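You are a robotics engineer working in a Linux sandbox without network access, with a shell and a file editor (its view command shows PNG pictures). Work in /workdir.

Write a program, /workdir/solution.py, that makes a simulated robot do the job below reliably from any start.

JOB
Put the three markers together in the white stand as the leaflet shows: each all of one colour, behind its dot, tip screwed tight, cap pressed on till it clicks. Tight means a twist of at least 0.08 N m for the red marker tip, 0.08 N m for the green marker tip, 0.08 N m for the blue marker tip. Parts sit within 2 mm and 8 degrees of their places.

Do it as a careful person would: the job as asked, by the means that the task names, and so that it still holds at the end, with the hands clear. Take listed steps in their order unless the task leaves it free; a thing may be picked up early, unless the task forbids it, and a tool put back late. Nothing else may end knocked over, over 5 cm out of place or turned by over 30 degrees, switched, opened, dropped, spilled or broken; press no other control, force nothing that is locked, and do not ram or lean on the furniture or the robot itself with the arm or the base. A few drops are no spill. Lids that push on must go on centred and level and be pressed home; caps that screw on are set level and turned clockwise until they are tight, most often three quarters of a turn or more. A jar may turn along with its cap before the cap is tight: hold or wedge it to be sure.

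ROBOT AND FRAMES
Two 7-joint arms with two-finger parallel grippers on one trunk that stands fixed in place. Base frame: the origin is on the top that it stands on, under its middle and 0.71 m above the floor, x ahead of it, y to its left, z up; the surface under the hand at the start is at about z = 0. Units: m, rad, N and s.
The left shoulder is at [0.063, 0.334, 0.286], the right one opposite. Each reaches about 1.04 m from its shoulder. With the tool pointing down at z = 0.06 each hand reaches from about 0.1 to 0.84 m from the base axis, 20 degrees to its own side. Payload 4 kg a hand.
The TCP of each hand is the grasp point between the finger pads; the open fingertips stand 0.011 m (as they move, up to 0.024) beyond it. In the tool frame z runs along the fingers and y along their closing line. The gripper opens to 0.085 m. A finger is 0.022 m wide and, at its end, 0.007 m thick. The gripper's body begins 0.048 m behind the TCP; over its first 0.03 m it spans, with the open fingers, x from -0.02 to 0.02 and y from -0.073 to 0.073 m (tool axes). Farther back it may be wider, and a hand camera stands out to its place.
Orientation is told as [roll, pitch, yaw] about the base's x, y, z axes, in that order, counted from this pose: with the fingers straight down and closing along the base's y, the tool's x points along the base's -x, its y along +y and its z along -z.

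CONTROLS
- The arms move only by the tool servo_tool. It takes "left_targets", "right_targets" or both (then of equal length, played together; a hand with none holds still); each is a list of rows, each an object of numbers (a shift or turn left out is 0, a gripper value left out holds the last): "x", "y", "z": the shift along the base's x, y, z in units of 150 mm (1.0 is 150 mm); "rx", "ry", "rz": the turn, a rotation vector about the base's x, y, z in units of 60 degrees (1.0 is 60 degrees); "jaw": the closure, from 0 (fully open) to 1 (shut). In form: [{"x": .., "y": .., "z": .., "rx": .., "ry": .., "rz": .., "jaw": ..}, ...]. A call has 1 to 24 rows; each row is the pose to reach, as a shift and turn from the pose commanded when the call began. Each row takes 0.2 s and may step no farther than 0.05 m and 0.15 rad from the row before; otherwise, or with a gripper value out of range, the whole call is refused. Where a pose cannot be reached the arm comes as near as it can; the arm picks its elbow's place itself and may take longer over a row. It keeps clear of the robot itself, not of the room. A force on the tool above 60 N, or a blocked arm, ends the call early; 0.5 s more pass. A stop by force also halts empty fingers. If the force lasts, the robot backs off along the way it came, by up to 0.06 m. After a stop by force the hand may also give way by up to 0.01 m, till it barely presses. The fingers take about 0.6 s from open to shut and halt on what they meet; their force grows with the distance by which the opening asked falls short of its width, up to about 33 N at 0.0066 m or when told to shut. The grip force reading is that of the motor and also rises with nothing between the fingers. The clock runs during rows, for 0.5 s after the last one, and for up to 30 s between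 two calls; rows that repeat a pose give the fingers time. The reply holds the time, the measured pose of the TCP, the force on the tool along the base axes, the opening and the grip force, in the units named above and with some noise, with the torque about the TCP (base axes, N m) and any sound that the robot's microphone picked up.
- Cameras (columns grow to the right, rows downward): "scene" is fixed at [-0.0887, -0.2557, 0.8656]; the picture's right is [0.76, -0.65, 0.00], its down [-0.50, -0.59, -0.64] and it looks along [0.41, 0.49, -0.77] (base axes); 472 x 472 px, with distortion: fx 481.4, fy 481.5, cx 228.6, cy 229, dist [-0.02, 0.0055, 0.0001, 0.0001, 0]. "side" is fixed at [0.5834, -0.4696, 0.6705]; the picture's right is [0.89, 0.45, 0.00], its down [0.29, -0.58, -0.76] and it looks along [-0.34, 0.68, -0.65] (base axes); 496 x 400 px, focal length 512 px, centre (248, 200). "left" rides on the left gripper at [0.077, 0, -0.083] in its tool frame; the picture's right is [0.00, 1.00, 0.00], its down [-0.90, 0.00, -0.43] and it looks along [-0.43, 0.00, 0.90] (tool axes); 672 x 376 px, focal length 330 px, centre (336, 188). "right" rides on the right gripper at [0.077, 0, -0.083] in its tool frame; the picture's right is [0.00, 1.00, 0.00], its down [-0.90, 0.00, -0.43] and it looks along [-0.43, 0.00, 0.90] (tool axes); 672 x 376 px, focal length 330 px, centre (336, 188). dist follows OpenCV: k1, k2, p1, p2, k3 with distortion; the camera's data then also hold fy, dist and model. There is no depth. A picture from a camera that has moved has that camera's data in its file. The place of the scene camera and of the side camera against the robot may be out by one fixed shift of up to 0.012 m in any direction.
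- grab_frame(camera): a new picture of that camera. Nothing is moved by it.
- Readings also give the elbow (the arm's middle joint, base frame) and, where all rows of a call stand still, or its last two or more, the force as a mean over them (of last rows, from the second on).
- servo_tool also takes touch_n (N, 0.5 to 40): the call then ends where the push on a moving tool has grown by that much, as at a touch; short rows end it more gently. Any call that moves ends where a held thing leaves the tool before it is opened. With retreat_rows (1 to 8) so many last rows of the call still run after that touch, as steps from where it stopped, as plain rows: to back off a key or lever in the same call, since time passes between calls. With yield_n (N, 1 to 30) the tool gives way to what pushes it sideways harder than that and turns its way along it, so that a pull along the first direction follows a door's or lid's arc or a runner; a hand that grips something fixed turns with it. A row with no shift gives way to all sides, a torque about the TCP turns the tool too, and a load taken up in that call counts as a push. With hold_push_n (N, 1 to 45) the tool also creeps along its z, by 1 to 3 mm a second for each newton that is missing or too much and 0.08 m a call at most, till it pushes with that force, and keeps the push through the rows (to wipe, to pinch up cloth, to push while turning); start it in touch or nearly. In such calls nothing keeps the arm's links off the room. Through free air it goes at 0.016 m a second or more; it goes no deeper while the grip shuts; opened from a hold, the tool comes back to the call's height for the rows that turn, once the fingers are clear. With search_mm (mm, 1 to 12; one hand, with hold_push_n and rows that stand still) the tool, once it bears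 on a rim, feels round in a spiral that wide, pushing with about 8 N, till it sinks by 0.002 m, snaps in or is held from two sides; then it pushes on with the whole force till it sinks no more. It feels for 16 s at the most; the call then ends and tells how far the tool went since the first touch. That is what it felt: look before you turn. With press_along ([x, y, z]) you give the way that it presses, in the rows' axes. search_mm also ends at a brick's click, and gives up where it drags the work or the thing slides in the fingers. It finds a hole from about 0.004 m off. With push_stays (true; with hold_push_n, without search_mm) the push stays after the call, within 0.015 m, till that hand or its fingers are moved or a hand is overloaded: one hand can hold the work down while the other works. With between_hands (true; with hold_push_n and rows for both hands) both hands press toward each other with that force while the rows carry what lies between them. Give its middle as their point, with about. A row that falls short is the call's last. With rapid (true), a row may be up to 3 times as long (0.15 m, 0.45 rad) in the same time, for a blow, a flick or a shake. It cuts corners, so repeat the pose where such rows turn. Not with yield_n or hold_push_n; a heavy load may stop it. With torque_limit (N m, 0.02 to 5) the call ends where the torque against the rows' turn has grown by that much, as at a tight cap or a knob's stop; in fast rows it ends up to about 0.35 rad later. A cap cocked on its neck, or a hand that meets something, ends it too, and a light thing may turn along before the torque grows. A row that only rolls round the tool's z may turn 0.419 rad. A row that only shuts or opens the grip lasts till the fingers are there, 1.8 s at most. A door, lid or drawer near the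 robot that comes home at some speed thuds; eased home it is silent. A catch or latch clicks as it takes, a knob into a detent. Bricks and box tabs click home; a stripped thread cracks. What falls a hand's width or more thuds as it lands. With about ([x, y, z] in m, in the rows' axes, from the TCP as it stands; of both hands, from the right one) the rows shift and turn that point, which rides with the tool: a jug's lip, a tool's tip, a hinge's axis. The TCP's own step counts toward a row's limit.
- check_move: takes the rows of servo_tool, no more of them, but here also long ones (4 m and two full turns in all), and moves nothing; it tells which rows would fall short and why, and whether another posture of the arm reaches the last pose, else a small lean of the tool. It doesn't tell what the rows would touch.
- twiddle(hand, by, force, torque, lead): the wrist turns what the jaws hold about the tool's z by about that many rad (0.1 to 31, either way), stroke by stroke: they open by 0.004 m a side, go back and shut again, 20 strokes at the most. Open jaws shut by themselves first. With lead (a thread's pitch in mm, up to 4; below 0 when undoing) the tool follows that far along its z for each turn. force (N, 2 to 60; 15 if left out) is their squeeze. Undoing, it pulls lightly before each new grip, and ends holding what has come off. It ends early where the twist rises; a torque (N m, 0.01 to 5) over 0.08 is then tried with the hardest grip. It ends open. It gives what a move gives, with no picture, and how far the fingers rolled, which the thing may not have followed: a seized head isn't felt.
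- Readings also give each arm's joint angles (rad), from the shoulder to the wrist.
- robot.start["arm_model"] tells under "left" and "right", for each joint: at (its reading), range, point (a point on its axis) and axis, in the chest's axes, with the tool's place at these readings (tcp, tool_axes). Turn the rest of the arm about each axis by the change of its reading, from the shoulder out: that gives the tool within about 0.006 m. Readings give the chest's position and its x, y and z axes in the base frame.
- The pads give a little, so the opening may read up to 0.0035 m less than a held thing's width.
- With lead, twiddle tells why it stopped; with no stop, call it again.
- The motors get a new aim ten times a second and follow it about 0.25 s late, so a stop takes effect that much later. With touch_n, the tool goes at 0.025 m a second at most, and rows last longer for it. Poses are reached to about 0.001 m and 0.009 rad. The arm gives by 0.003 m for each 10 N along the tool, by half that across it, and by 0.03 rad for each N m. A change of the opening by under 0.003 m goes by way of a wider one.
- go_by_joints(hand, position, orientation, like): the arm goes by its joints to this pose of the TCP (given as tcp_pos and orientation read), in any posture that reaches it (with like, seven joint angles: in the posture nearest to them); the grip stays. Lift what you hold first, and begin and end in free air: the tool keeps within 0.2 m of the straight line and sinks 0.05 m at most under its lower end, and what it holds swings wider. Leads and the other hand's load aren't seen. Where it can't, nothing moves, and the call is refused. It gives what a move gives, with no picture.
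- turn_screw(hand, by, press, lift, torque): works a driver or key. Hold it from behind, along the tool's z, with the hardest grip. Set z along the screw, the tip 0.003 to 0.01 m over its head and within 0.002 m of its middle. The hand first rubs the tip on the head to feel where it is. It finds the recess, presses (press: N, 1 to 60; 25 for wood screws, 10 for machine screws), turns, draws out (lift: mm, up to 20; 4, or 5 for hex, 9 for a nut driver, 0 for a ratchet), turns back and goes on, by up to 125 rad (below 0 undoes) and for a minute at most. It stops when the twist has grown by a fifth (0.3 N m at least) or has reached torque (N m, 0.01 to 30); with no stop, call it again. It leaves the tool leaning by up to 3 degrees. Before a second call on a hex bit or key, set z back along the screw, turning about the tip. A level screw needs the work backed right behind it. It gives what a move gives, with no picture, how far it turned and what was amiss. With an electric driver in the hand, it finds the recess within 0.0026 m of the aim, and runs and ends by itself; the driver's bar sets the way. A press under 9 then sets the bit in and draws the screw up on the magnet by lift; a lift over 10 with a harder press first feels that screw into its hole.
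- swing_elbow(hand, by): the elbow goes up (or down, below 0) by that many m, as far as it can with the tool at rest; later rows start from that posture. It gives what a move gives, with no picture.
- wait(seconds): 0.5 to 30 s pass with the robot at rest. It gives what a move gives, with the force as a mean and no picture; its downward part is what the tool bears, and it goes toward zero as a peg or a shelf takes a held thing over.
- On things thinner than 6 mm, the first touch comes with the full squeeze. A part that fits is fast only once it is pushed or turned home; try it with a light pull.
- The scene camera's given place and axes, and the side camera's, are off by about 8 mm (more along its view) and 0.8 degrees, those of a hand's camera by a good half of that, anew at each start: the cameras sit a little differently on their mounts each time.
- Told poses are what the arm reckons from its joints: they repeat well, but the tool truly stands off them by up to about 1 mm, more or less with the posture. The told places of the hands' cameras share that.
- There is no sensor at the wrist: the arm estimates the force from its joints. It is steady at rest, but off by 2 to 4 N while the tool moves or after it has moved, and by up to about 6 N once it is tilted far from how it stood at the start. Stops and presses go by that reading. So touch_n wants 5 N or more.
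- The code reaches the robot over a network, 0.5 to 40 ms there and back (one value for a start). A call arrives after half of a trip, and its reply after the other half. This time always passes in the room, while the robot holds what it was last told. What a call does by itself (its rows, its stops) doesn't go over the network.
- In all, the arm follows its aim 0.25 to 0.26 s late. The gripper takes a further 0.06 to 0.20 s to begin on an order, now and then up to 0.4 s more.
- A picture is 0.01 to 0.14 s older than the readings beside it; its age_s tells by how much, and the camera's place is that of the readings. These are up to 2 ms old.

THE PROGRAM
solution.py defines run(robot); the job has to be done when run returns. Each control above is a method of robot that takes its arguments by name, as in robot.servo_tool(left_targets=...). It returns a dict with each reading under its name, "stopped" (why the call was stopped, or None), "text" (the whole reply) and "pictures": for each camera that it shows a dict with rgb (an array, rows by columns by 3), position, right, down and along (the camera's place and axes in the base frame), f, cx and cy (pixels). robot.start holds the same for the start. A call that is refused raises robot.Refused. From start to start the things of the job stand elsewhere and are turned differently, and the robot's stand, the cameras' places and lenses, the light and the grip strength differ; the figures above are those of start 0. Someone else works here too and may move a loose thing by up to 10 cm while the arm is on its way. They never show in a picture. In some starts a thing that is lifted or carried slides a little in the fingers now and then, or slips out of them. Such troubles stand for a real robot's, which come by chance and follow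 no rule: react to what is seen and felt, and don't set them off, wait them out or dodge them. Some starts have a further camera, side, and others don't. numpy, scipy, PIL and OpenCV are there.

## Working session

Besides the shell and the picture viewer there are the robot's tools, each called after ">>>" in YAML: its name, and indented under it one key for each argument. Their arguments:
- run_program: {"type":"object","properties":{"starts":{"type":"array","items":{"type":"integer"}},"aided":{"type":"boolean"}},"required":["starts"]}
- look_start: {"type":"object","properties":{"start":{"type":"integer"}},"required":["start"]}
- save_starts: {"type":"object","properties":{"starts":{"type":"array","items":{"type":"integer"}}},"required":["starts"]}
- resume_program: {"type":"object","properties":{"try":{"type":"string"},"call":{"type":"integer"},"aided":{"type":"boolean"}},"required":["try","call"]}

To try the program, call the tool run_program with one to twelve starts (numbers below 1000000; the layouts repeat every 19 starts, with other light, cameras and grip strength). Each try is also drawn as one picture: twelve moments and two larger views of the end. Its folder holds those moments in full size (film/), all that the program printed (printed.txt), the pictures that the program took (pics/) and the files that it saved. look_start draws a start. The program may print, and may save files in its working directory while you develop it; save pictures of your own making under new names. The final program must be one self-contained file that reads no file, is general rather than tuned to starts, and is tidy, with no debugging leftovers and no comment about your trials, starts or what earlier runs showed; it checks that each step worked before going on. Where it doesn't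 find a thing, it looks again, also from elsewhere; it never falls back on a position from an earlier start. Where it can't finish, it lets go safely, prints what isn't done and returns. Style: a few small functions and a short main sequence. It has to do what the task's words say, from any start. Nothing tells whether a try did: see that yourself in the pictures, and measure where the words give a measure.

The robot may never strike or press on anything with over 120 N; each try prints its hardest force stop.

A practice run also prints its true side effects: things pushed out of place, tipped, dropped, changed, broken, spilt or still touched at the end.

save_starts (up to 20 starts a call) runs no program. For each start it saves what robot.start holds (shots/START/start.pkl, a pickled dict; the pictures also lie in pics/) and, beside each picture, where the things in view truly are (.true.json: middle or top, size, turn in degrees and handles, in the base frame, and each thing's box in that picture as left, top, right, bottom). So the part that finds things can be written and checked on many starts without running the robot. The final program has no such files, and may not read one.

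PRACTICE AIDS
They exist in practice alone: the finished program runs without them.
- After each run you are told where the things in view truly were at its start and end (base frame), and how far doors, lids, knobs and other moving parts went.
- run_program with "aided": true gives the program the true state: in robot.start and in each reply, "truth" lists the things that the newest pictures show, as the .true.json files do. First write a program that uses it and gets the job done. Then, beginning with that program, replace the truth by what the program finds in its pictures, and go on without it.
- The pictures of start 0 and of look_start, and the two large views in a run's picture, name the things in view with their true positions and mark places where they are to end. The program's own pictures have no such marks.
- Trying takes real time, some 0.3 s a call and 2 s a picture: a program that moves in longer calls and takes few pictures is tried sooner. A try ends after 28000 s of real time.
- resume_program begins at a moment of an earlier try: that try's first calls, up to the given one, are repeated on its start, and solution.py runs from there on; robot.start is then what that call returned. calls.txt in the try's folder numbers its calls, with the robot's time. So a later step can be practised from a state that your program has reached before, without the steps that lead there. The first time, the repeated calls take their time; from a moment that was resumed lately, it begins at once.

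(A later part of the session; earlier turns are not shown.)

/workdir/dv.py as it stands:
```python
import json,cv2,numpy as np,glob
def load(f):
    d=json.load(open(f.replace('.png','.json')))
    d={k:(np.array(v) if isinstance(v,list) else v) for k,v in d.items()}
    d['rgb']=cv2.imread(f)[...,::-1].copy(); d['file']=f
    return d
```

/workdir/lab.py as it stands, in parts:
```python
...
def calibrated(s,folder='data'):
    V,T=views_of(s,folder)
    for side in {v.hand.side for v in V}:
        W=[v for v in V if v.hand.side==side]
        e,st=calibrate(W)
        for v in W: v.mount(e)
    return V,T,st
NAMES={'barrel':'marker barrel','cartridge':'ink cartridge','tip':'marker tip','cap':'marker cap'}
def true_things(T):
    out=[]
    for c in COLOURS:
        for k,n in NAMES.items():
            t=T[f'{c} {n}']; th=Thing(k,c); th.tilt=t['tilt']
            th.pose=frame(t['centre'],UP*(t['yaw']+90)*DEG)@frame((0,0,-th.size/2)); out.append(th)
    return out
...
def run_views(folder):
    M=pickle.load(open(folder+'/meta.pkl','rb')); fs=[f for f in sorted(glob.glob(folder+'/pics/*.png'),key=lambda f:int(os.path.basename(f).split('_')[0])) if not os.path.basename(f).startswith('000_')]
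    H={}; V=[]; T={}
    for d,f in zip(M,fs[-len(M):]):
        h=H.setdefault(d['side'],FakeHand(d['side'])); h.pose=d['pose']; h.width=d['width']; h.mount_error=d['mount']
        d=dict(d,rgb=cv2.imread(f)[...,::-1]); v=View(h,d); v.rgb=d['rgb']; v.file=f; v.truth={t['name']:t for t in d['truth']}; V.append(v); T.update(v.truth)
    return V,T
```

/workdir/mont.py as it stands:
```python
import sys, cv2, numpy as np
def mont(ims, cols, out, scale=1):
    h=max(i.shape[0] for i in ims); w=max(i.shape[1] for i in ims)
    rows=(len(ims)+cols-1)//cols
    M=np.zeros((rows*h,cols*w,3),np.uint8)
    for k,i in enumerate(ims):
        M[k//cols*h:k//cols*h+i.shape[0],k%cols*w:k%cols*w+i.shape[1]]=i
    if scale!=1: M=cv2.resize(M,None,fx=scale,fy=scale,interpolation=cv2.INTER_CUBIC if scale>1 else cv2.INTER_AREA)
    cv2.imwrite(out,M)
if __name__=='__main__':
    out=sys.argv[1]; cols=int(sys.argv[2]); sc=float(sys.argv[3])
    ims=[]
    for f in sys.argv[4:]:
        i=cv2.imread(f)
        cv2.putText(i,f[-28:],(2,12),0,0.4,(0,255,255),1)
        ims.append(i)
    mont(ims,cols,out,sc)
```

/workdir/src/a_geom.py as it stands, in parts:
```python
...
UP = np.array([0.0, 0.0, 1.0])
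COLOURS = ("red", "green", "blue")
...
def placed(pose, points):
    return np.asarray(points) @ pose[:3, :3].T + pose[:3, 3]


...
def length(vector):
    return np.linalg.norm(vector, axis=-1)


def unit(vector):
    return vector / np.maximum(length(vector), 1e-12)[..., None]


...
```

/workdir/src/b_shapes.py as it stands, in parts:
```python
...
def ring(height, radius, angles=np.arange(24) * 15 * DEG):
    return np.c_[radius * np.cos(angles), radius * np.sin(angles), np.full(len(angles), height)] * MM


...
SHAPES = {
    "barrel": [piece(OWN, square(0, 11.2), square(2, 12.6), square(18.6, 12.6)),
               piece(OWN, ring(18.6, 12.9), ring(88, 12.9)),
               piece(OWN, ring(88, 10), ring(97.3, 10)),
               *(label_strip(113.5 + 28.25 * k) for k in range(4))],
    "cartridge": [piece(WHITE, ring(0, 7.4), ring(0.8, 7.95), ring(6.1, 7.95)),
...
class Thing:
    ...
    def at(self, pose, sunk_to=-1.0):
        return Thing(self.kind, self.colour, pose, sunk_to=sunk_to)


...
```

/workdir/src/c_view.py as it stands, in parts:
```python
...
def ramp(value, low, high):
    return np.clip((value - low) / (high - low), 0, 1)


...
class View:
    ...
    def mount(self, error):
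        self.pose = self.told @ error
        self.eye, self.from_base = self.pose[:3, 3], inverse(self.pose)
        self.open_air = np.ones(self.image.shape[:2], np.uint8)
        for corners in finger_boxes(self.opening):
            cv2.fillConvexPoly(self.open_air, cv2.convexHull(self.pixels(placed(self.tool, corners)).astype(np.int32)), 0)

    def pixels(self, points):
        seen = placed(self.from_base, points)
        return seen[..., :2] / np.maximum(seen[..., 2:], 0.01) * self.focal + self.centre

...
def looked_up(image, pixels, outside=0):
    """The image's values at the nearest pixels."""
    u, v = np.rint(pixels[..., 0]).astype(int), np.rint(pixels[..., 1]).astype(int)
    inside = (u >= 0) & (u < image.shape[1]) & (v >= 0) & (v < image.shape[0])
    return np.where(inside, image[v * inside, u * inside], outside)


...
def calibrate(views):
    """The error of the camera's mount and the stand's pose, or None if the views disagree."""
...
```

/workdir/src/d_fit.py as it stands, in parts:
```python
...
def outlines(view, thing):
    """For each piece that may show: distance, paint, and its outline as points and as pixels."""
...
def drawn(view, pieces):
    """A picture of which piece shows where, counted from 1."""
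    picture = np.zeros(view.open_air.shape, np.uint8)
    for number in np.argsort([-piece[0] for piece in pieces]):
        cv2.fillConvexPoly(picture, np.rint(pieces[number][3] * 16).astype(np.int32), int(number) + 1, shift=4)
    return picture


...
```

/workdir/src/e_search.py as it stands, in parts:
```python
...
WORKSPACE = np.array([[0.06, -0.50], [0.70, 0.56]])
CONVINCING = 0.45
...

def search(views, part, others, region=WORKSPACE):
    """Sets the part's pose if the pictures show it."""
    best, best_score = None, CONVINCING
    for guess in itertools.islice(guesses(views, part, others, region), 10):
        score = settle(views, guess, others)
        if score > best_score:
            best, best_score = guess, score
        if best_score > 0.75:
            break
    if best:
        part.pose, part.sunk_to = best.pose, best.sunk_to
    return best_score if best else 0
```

View /workdir/tmp/m.png

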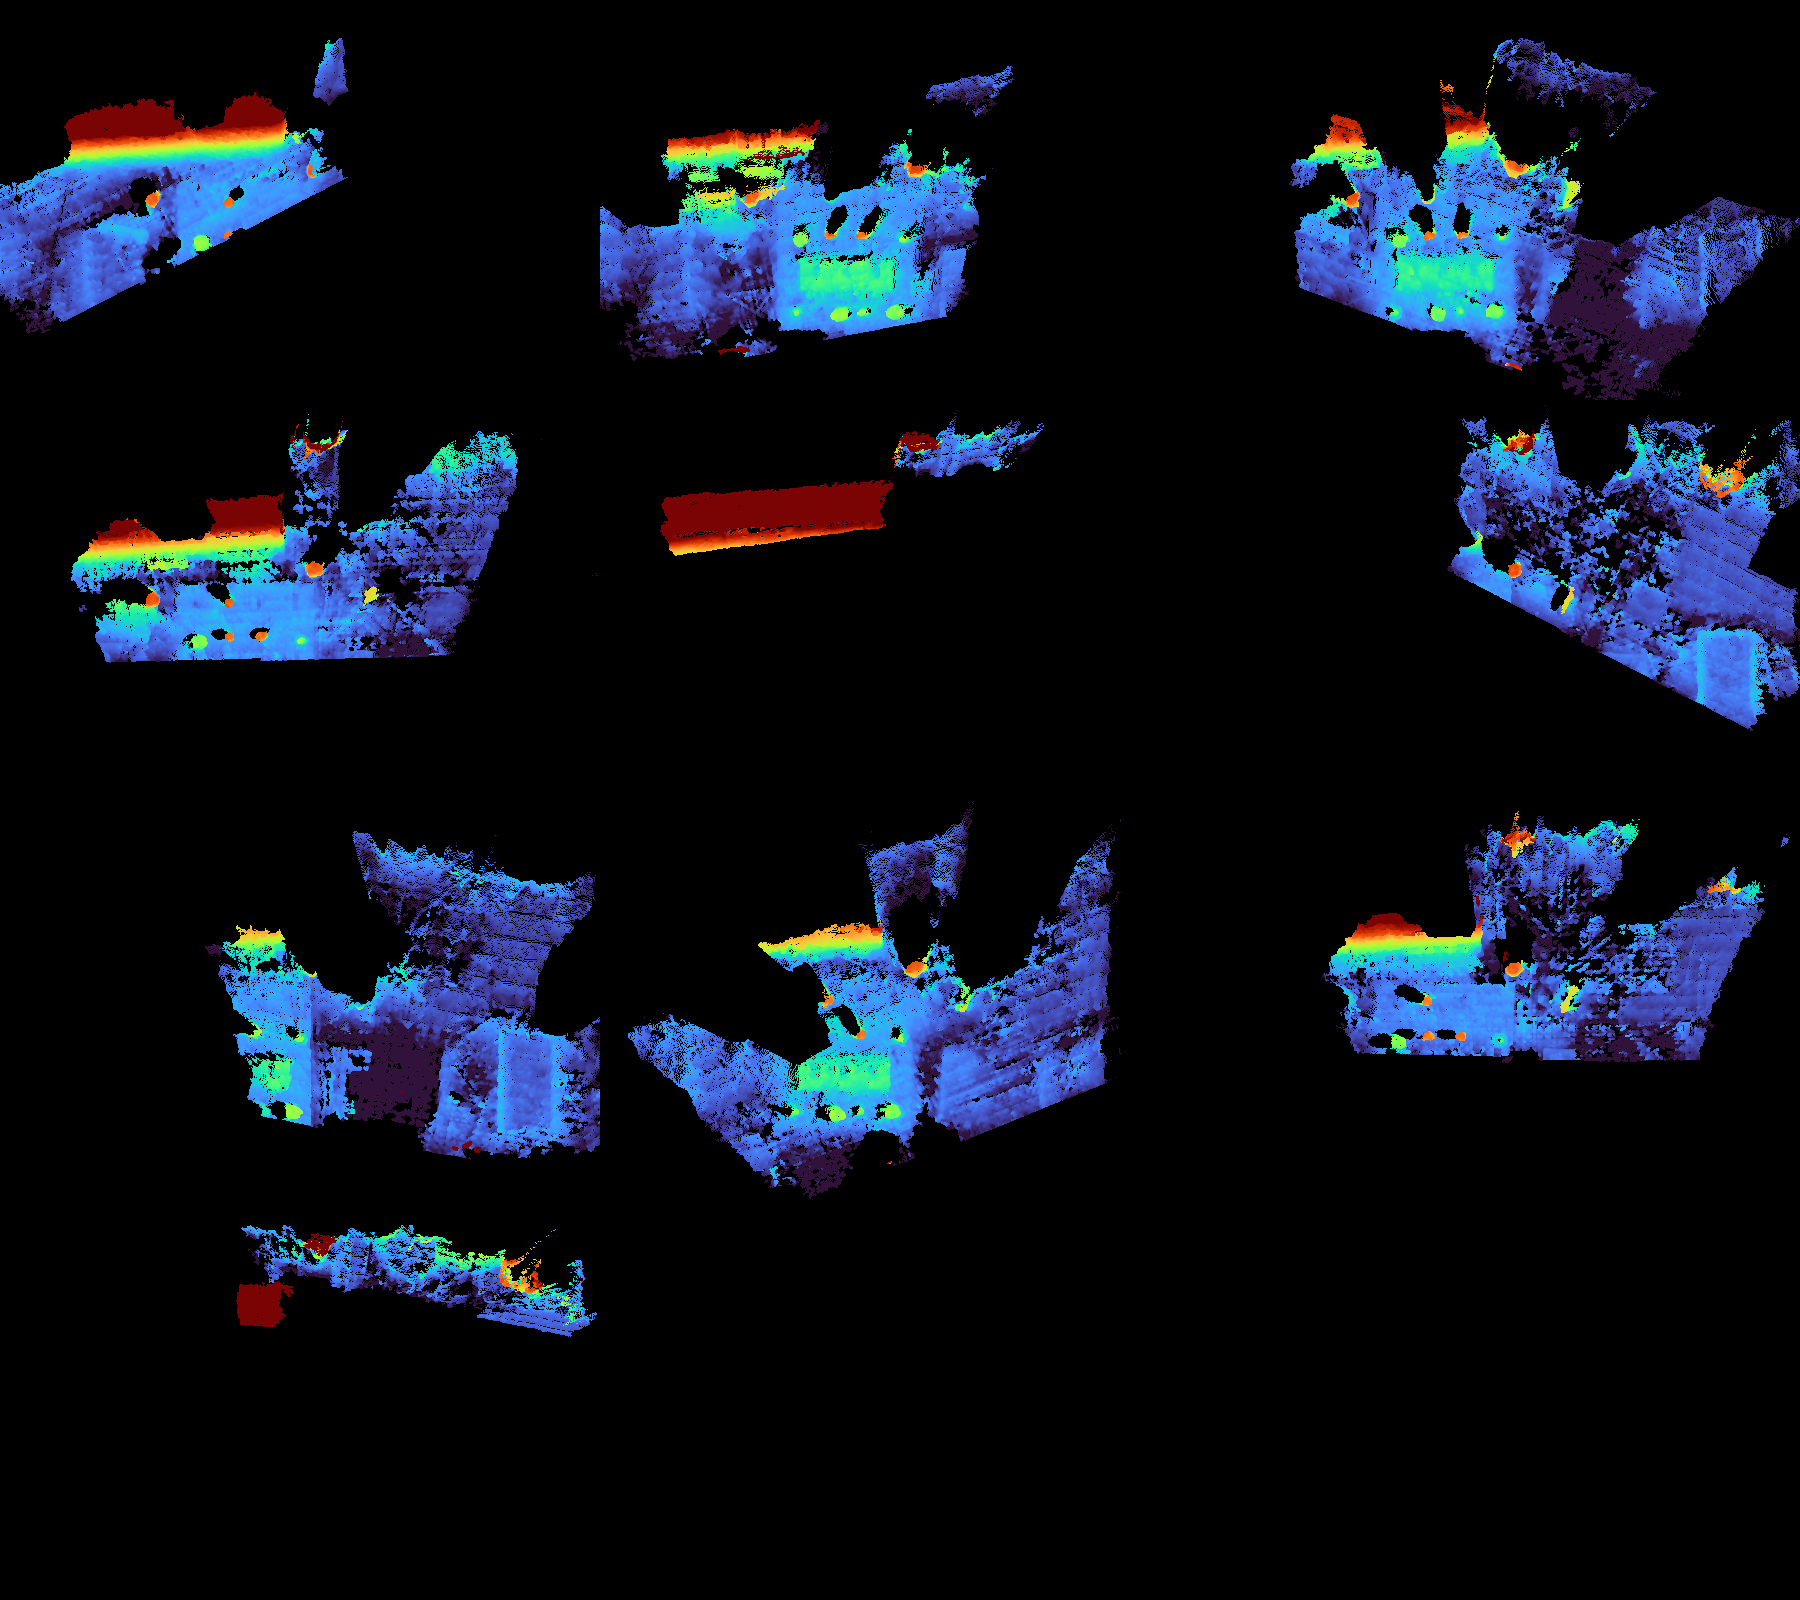

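```bash
cd /workdir; cat > src/f_map.py <<'E'


# ---------------------------------------------------------------- a map of what stands on the table

CELL = 0.002
MAP_ORIGIN = np.array([0.0, -0.6])
MAP_SHAPE = (400, 600)


class DepthPicture:
    """The depths that two views from side by side give."""

    def __init__(self, first, second, most=128):
        right = unit(second.eye - first.eye)
        down = unit(np.cross(first.pose[:3, 2], right))
        self.eye, self.axes = first.eye, np.transpose([right, down, np.cross(right, down)])
        self.depth_by_shift = first.focal * length(second.eye - first.eye)
        lens = np.array([[first.focal, 0, first.centre[0]], [0, first.focal, first.centre[1]], [0, 0, 1]])
        self.lens, size = lens + [[0, 0, most], [0, 0, 0], [0, 0, 0]], (first.size + (most, 0)).tolist()
        pictures, valid = [], []
        for view in (first, second):
            warp = self.lens @ self.axes.T @ view.pose[:3, :3] @ np.linalg.inv(lens)
            pictures.append(cv2.warpPerspective(np.uint8(np.sqrt(view.image / 2).clip(0, 1) * 255), warp, size))
            valid.append(cv2.erode(cv2.warpPerspective(view.open_air, warp, size), np.ones((11, 11))))
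        matcher = cv2.StereoSGBM_create(0, most, 5, P1=600, P2=3600, disp12MaxDiff=1, uniquenessRatio=12,
                                        speckleWindowSize=60, speckleRange=1, mode=cv2.STEREO_SGBM_MODE_HH)
        shift = matcher.compute(*pictures) / 16
        v, u = np.indices(shift.shape)
        self.shift = np.where((shift > 8) & (valid[0] & looked_up(valid[1], np.dstack([u - shift, v])) > 0), shift, np.nan)

    def points(self):
        v, u = np.nonzero(np.isfinite(self.shift))
        rays = np.c_[u, v, np.ones(len(u))] @ np.linalg.inv(self.lens).T @ self.axes.T
        return self.eye + rays * (self.depth_by_shift / self.shift[v, u])[:, None]

    def votes(self, points):
        """1 where this picture has a surface at a point, -1 where it sees past it."""
        seen = (points - self.eye) @ self.axes @ self.lens.T
        depth = np.maximum(seen[:, 2], 0.01)
        nearer = self.depth_by_shift / depth - looked_up(self.shift, seen[:, :2] / depth[:, None], np.nan)
        return 1 * (np.abs(nearer) < 0.5) - (nearer > 0.7)


def cells_of(points):
    return tuple(np.clip((points[..., k] - MAP_ORIGIN[k]) / CELL, 0, MAP_SHAPE[k] - 1).astype(int) for k in (0, 1))


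def surface_points(depth_pictures):
    points = np.vstack([picture.points() for picture in depth_pictures])
    points = points[points[:, 2] > -0.01]
    return points, sum(picture.votes(points) for picture in depth_pictures)
E
cat > tmp/s1.py <<'E'
from lab import *
def hm(P):
    H=np.full(MAP_SHAPE,-1.0); np.maximum.at(H,cells_of(P),P[:,2]); return H
def col(H,top=0.1):
    im=cv2.applyColorMap((np.clip((H+0.005)/(top+0.005),0,1)*255).astype(np.uint8),cv2.COLORMAP_TURBO); im[H<-0.5]=0; return im[::-1,::-1]
if __name__=='__main__':
  maps=[]
  for s in sys.argv[1:]:
    V,T=run_views(f'runs/010_start{s}')
    for W in (V[:14],V[14:]):
        e,st=calibrate(W)
        for v in W: v.mount(e)
    t=time.time()
    D=[DepthPicture(V[k],V[k+1]) for k in (0,2,4,6,8,14,16,18,20,22)]
    P,n=surface_points(D); print(time.time()-t,len(P))
    maps+= [col(hm(P[n>=1]))[:,50:-50],col(hm(P[n>=2]))[:,50:-50]]
  mont(maps,2,'tmp/m.png',2)
  print([(k,v['centre'],v.get('size')) for k,v in T.items() if not k.startswith(COLOURS)])
E
python3 tmp/s1.py 12 17
```

```text
2.0580098628997803 1370919
1.6441059112548828 1407984
[('marker stand', [0.249, 0.06, 0.029], [0.176, 0.06, 0.026]), ('marker leaflet', [0.603, 0.182, 0.133], [0.42, 0.193, 0.265]), ('olive gel pen cap', [0.4, 0.214, 0.004], [0.011, 0.009, 0.044]), ('frosted gel pen cap', [0.319, 0.237, 0.004], [0.012, 0.01, 0.042]), ('plain twin-tip pen cap', [0.322, 0.312, 0.004], [0.009, 0.009, 0.027]), ('peach gel pen cap', [0.307, 0.294, 0.005], [0.016, 0.011, 0.056]), ('rollerball cap', [0.254, 0.258, 0.005], [0.014, 0.012, 0.054]), ('brush pen cap', [0.221, 0.286, 0.005], [0.013, 0.01, 0.045]), ('clipped twin-tip pen cap', [0.263, 0.272, 0.005], [0.012, 0.009, 0.042]), ('short black twin marker cap', [0.208, 0.331, 0.004], [0.009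, 0.008, 0.027]), ('marker work board', [0.285, 0.06, 0.008], [0.26, 0.29, 0.016]), ('wooden pen tray', [0.235, -0.5, 0.012], [0.2, 0.11, 0.024]), ('wiping cloth', [0.475, -0.52, 0.001], None), ('pen holder', [0.427, 0.625, 0.051], [0.076, 0.076, 0.102]), ('phone stand', [0.402, -0.173, 0.037], [0.085, 0.06, 0.074]), ('black brush pen', [0.323, 0.534, 0.005], [0.009, 0.009, 0.124]), ('black double marker', [0.317, 0.522, 0.005], [0.01, 0.01, 0.09]), ('scribble pad', [0.213, -0.237, 0.005], [0.2, 0.14, 0.01])]
```

View /workdir/tmp/m.png

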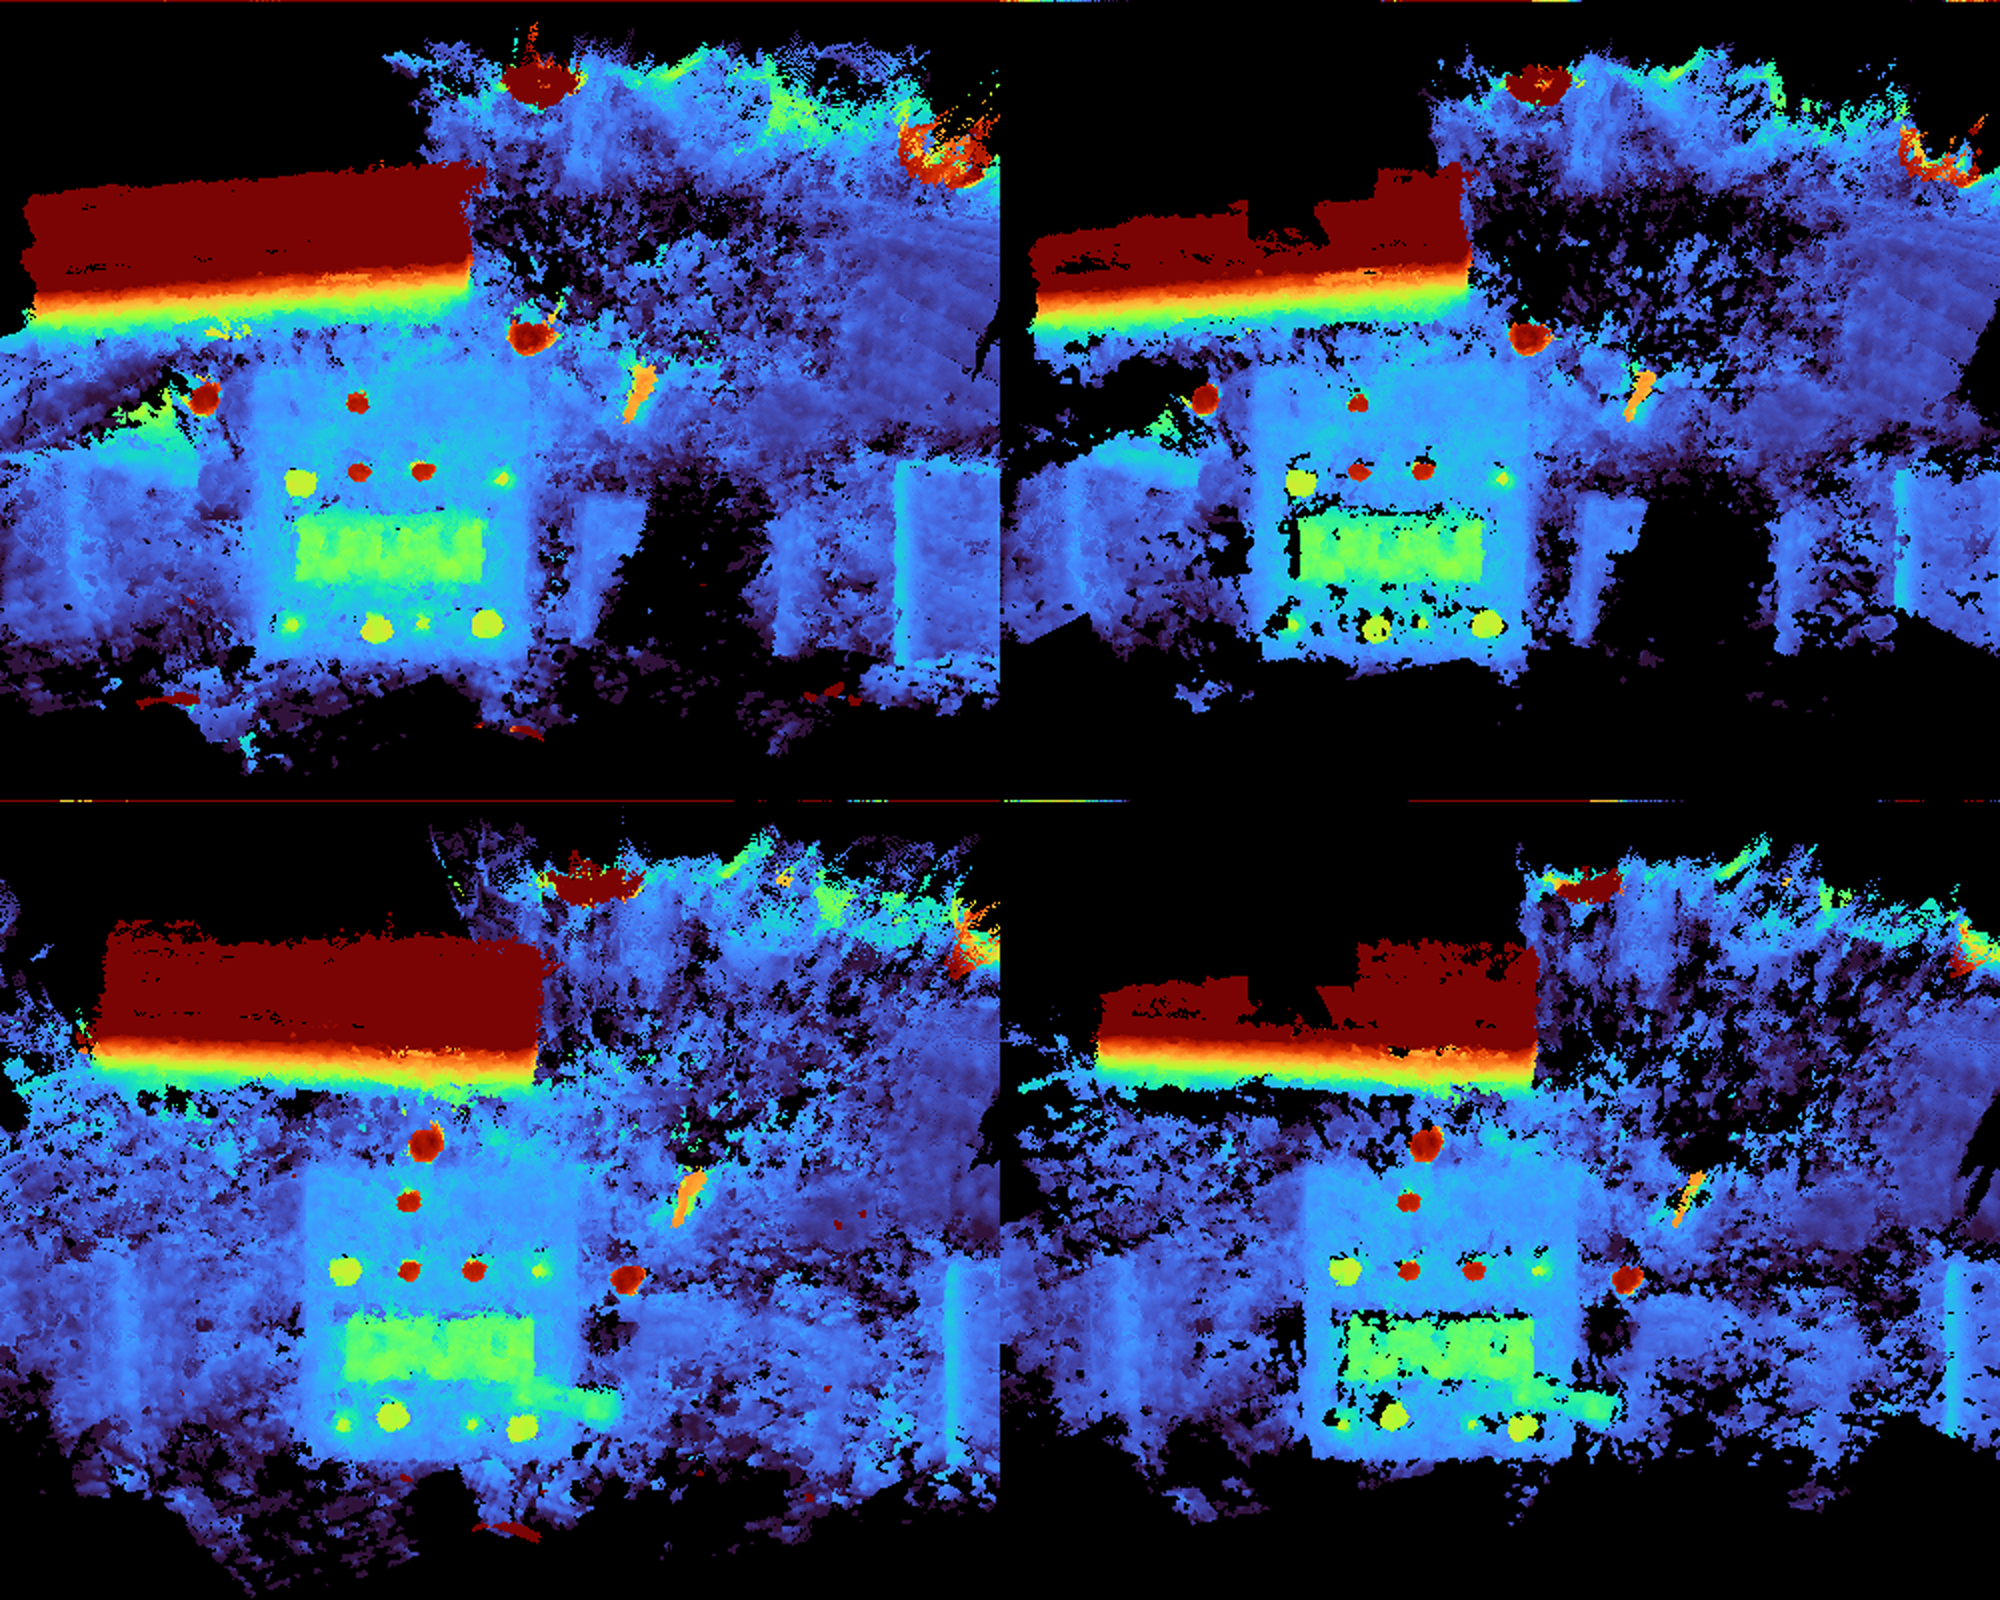

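```bash
cd /workdir; python3 - <<'E'
s=open('src/f_map.py').read()
i=s.index('def cells_of')
s=s[:i]+'''def cells_of(points):
    return tuple(np.clip((points[..., k] - MAP_ORIGIN[k]) / CELL, 0, MAP_SHAPE[k] - 1).astype(int) for k in (0, 1))


def disc(radius):
    return cv2.getStructuringElement(cv2.MORPH_ELLIPSE, (2 * round(radius / CELL) + 1,) * 2)


def clutter_map(views, things):
    """From 0 where some view shows bare table to 1 where none does; NaN where none shows the place."""
    least = np.full(MAP_SHAPE, np.nan, np.float32)
    for view in views:
        grey = cv2.GaussianBlur(view.image.mean(2), (0, 0), 0.7)
        contrast = cv2.morphologyEx(np.log(grey + 0.1), cv2.MORPH_GRADIENT, np.ones((3, 3)))
        busy = cv2.dilate(np.maximum(ramp(contrast, 0.08, 0.2), 1 - view.masks[3]), np.ones((3, 3)))
        hidden = drawn(view, [piece for thing in things for piece in outlines(view, thing)]) + 1 - view.open_air
        busy[cv2.dilate(hidden, np.ones((9, 9))) > 0] = np.nan
        least = np.fmin(least, looked_up(busy, view.pixels(MAP_POINTS + UP * 0.004), np.nan))
    return least


def height_map(depth_pictures, things):
    """The heights of what else stands on the table."""
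    points = np.vstack([picture.points() for picture in depth_pictures])
    points = points[points[:, 2] > 0.03]
    points = points[sum(picture.votes(points) for picture in depth_pictures) > 0]
    heights = np.zeros(MAP_SHAPE, np.float32)
    np.maximum.at(heights, cells_of(points), points[:, 2])
    heights[heights < cv2.dilate(footprints(things), disc(0.012)) * 1.25] = 0
    return cv2.medianBlur(heights, 3)


def footprints(things):
    heights = np.zeros(MAP_SHAPE, np.float32)
    pieces = [placed(thing.pose, points) for thing in things for _, points, _ in SHAPES[thing.kind]]
    for points in sorted(pieces, key=lambda points: points[:, 2].max()):
        cv2.fillConvexPoly(heights, cv2.convexHull(np.int32(cells_of(points)[::-1]).T.copy()), points[:, 2].max())
    return heights
'''
s=s.replace('''MAP_ORIGIN = np.array([0.0, -0.6])
MAP_SHAPE = (400, 600)
''','''MAP_ORIGIN = np.array([-0.1, -0.66])
MAP_SHAPE = (460, 660)
MAP_POINTS = np.dstack([*(np.indices(MAP_SHAPE) + 0.5) * CELL + MAP_ORIGIN[:, None, None], np.zeros(MAP_SHAPE)])
''')
open('src/f_map.py','w').write(s)
s=open('src/e_search.py').read()
s=s.replace('''def search(views, part, others, region=WORKSPACE):
    """Sets the part's pose if the pictures show it."""
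    best, best_score = None, CONVINCING''','''def search(views, part, others, region=WORKSPACE, least=CONVINCING):
    """Sets the part's pose if the pictures show it."""
    best, best_score = None, least''')
open('src/e_search.py','w').write(s)
E
cat > tmp/s2.py <<'E'
from lab import *
from tmp.s1 import col
maps=[]
for s in sys.argv[1:]:
    V,T=run_views(f'runs/010_start{s}')
    for W in (V[:14],V[14:]):
        e,st=calibrate(W)
        for v in W: v.mount(e)
    t=time.time()
    things=[Thing('stand',pose=st)]
    parts=[Thing(k,c) for k in ('barrel','cartridge','cap','tip') for c in COLOURS]
    W=V[0:8:2]+V[10:14]+V[14:22:2]+V[24:28:2]
    for least in (0.62,0.45):
        for p in parts:
            if p.pose is None:
                sc=search(W,p,things,least=least); print(p,round(sc,2),end='; ')
                if sc: things.append(p)
    print('\nsearch',time.time()-t); t=time.time()
    D=[DepthPicture(V[k],V[k+1]) for k in (0,2,4,6,8,14,16,18,20,22)]
    H=height_map(D,things); C=clutter_map(V,things); print(time.time()-t)
    pickle.dump((H,C,[(t.kind,t.colour,t.pose,t.sunk_to) for t in things]),open(f'tmp/map{s}.pkl','wb'))
    c=cv2.cvtColor(np.uint8(255*(1-np.nan_to_num(C))),cv2.COLOR_GRAY2BGR); c[np.isnan(C)]=(255,128,0)
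    maps+= [col(H)[:,80:-80],c[::-1,::-1][:,80:-80]]
mont(maps,2,'tmp/m.png',2)
E
python3 tmp/s2.py 12 5
```

```text
red barrel 0.86; green barrel 0.78; blue barrel 0.79; red cartridge 0.79; green cartridge 0.85; blue cartridge 0.69; red cap 0.82; green cap 0.72; blue cap 0.7; red tip 0.8; green tip 0.68; blue tip 0.68; 
search 15.314966917037964
2.108015298843384
red barrel 0.72; green barrel 0; blue barrel 0.68; red cartridge 0.84; green cartridge 0.79; blue cartridge 0.64; red cap 0.67; green cap 0.74; blue cap 0; red tip 0.79; green tip 0.63; blue tip 0.64; green barrel 0.71; blue cap 0.57; 
search 33.72511959075928
2.261831521987915
```

View /workdir/tmp/m.png

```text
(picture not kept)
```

```bash
cd /workdir; cat > tmp/s3.py <<'E'
from lab import *
ims=[]
for s in (1,3,5,8,9,12,13,17):
    V,T,st=calibrated(s)
    for th in true_things(T):
        if th.tilt>30:
            t=T[f'{th.colour} {NAMES[th.kind]}']; print(s,th,t['centre'],t['tilt'],t['yaw'])
            c=np.array(t['centre']); 
            W=[v for v in V if looked_up(v.open_air,v.pixels(c+ring(0,30))).mean()>0.9]
            W.sort(key=lambda v:length(v.eye-c))
            for v in W[:2]:
                k=length(v.eye-c)/330*330/0.17
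                k=330/(0.17*330/length(v.eye-c))
                im=cv2.resize((np.clip(v.image*0.62,0,1)**0.85*255).astype(np.uint8)[...,::-1],None,fx=k,fy=k,interpolation=cv2.INTER_CUBIC)
                p=(v.pixels(c)+0.5)*k
                im=cv2.getRectSubPix(im,(330,330),(float(p[0]),float(p[1]))); cv2.putText(im,f'{s} {th}',(3,18),0,0.6,(0,255,255),2); ims.append(im)
mont(ims,6,'tmp/m.png')
E
python3 tmp/s3.py
```

```text
1 red barrel [0.464, 0.228, 0.013] 90 -105.0
3 red barrel [0.204, -0.107, 0.029] 89 -165.0
3 blue cap [0.235, -0.062, 0.029] 90 -15.0
5 green barrel [0.529, -0.053, 0.013] 90 66.0
5 blue barrel [0.508, 0.031, 0.013] 90 -135.0
8 green cap [0.361, 0.213, 0.029] 88 -102.0
9 blue barrel [0.446, 0.232, 0.013] 90 -2.0
12 blue barrel [0.336, 0.348, 0.013] 90 -94.0
13 red barrel [0.187, -0.22, 0.013] 90 130.0
17 red barrel [0.198, -0.062, 0.029] 90 168.0
```

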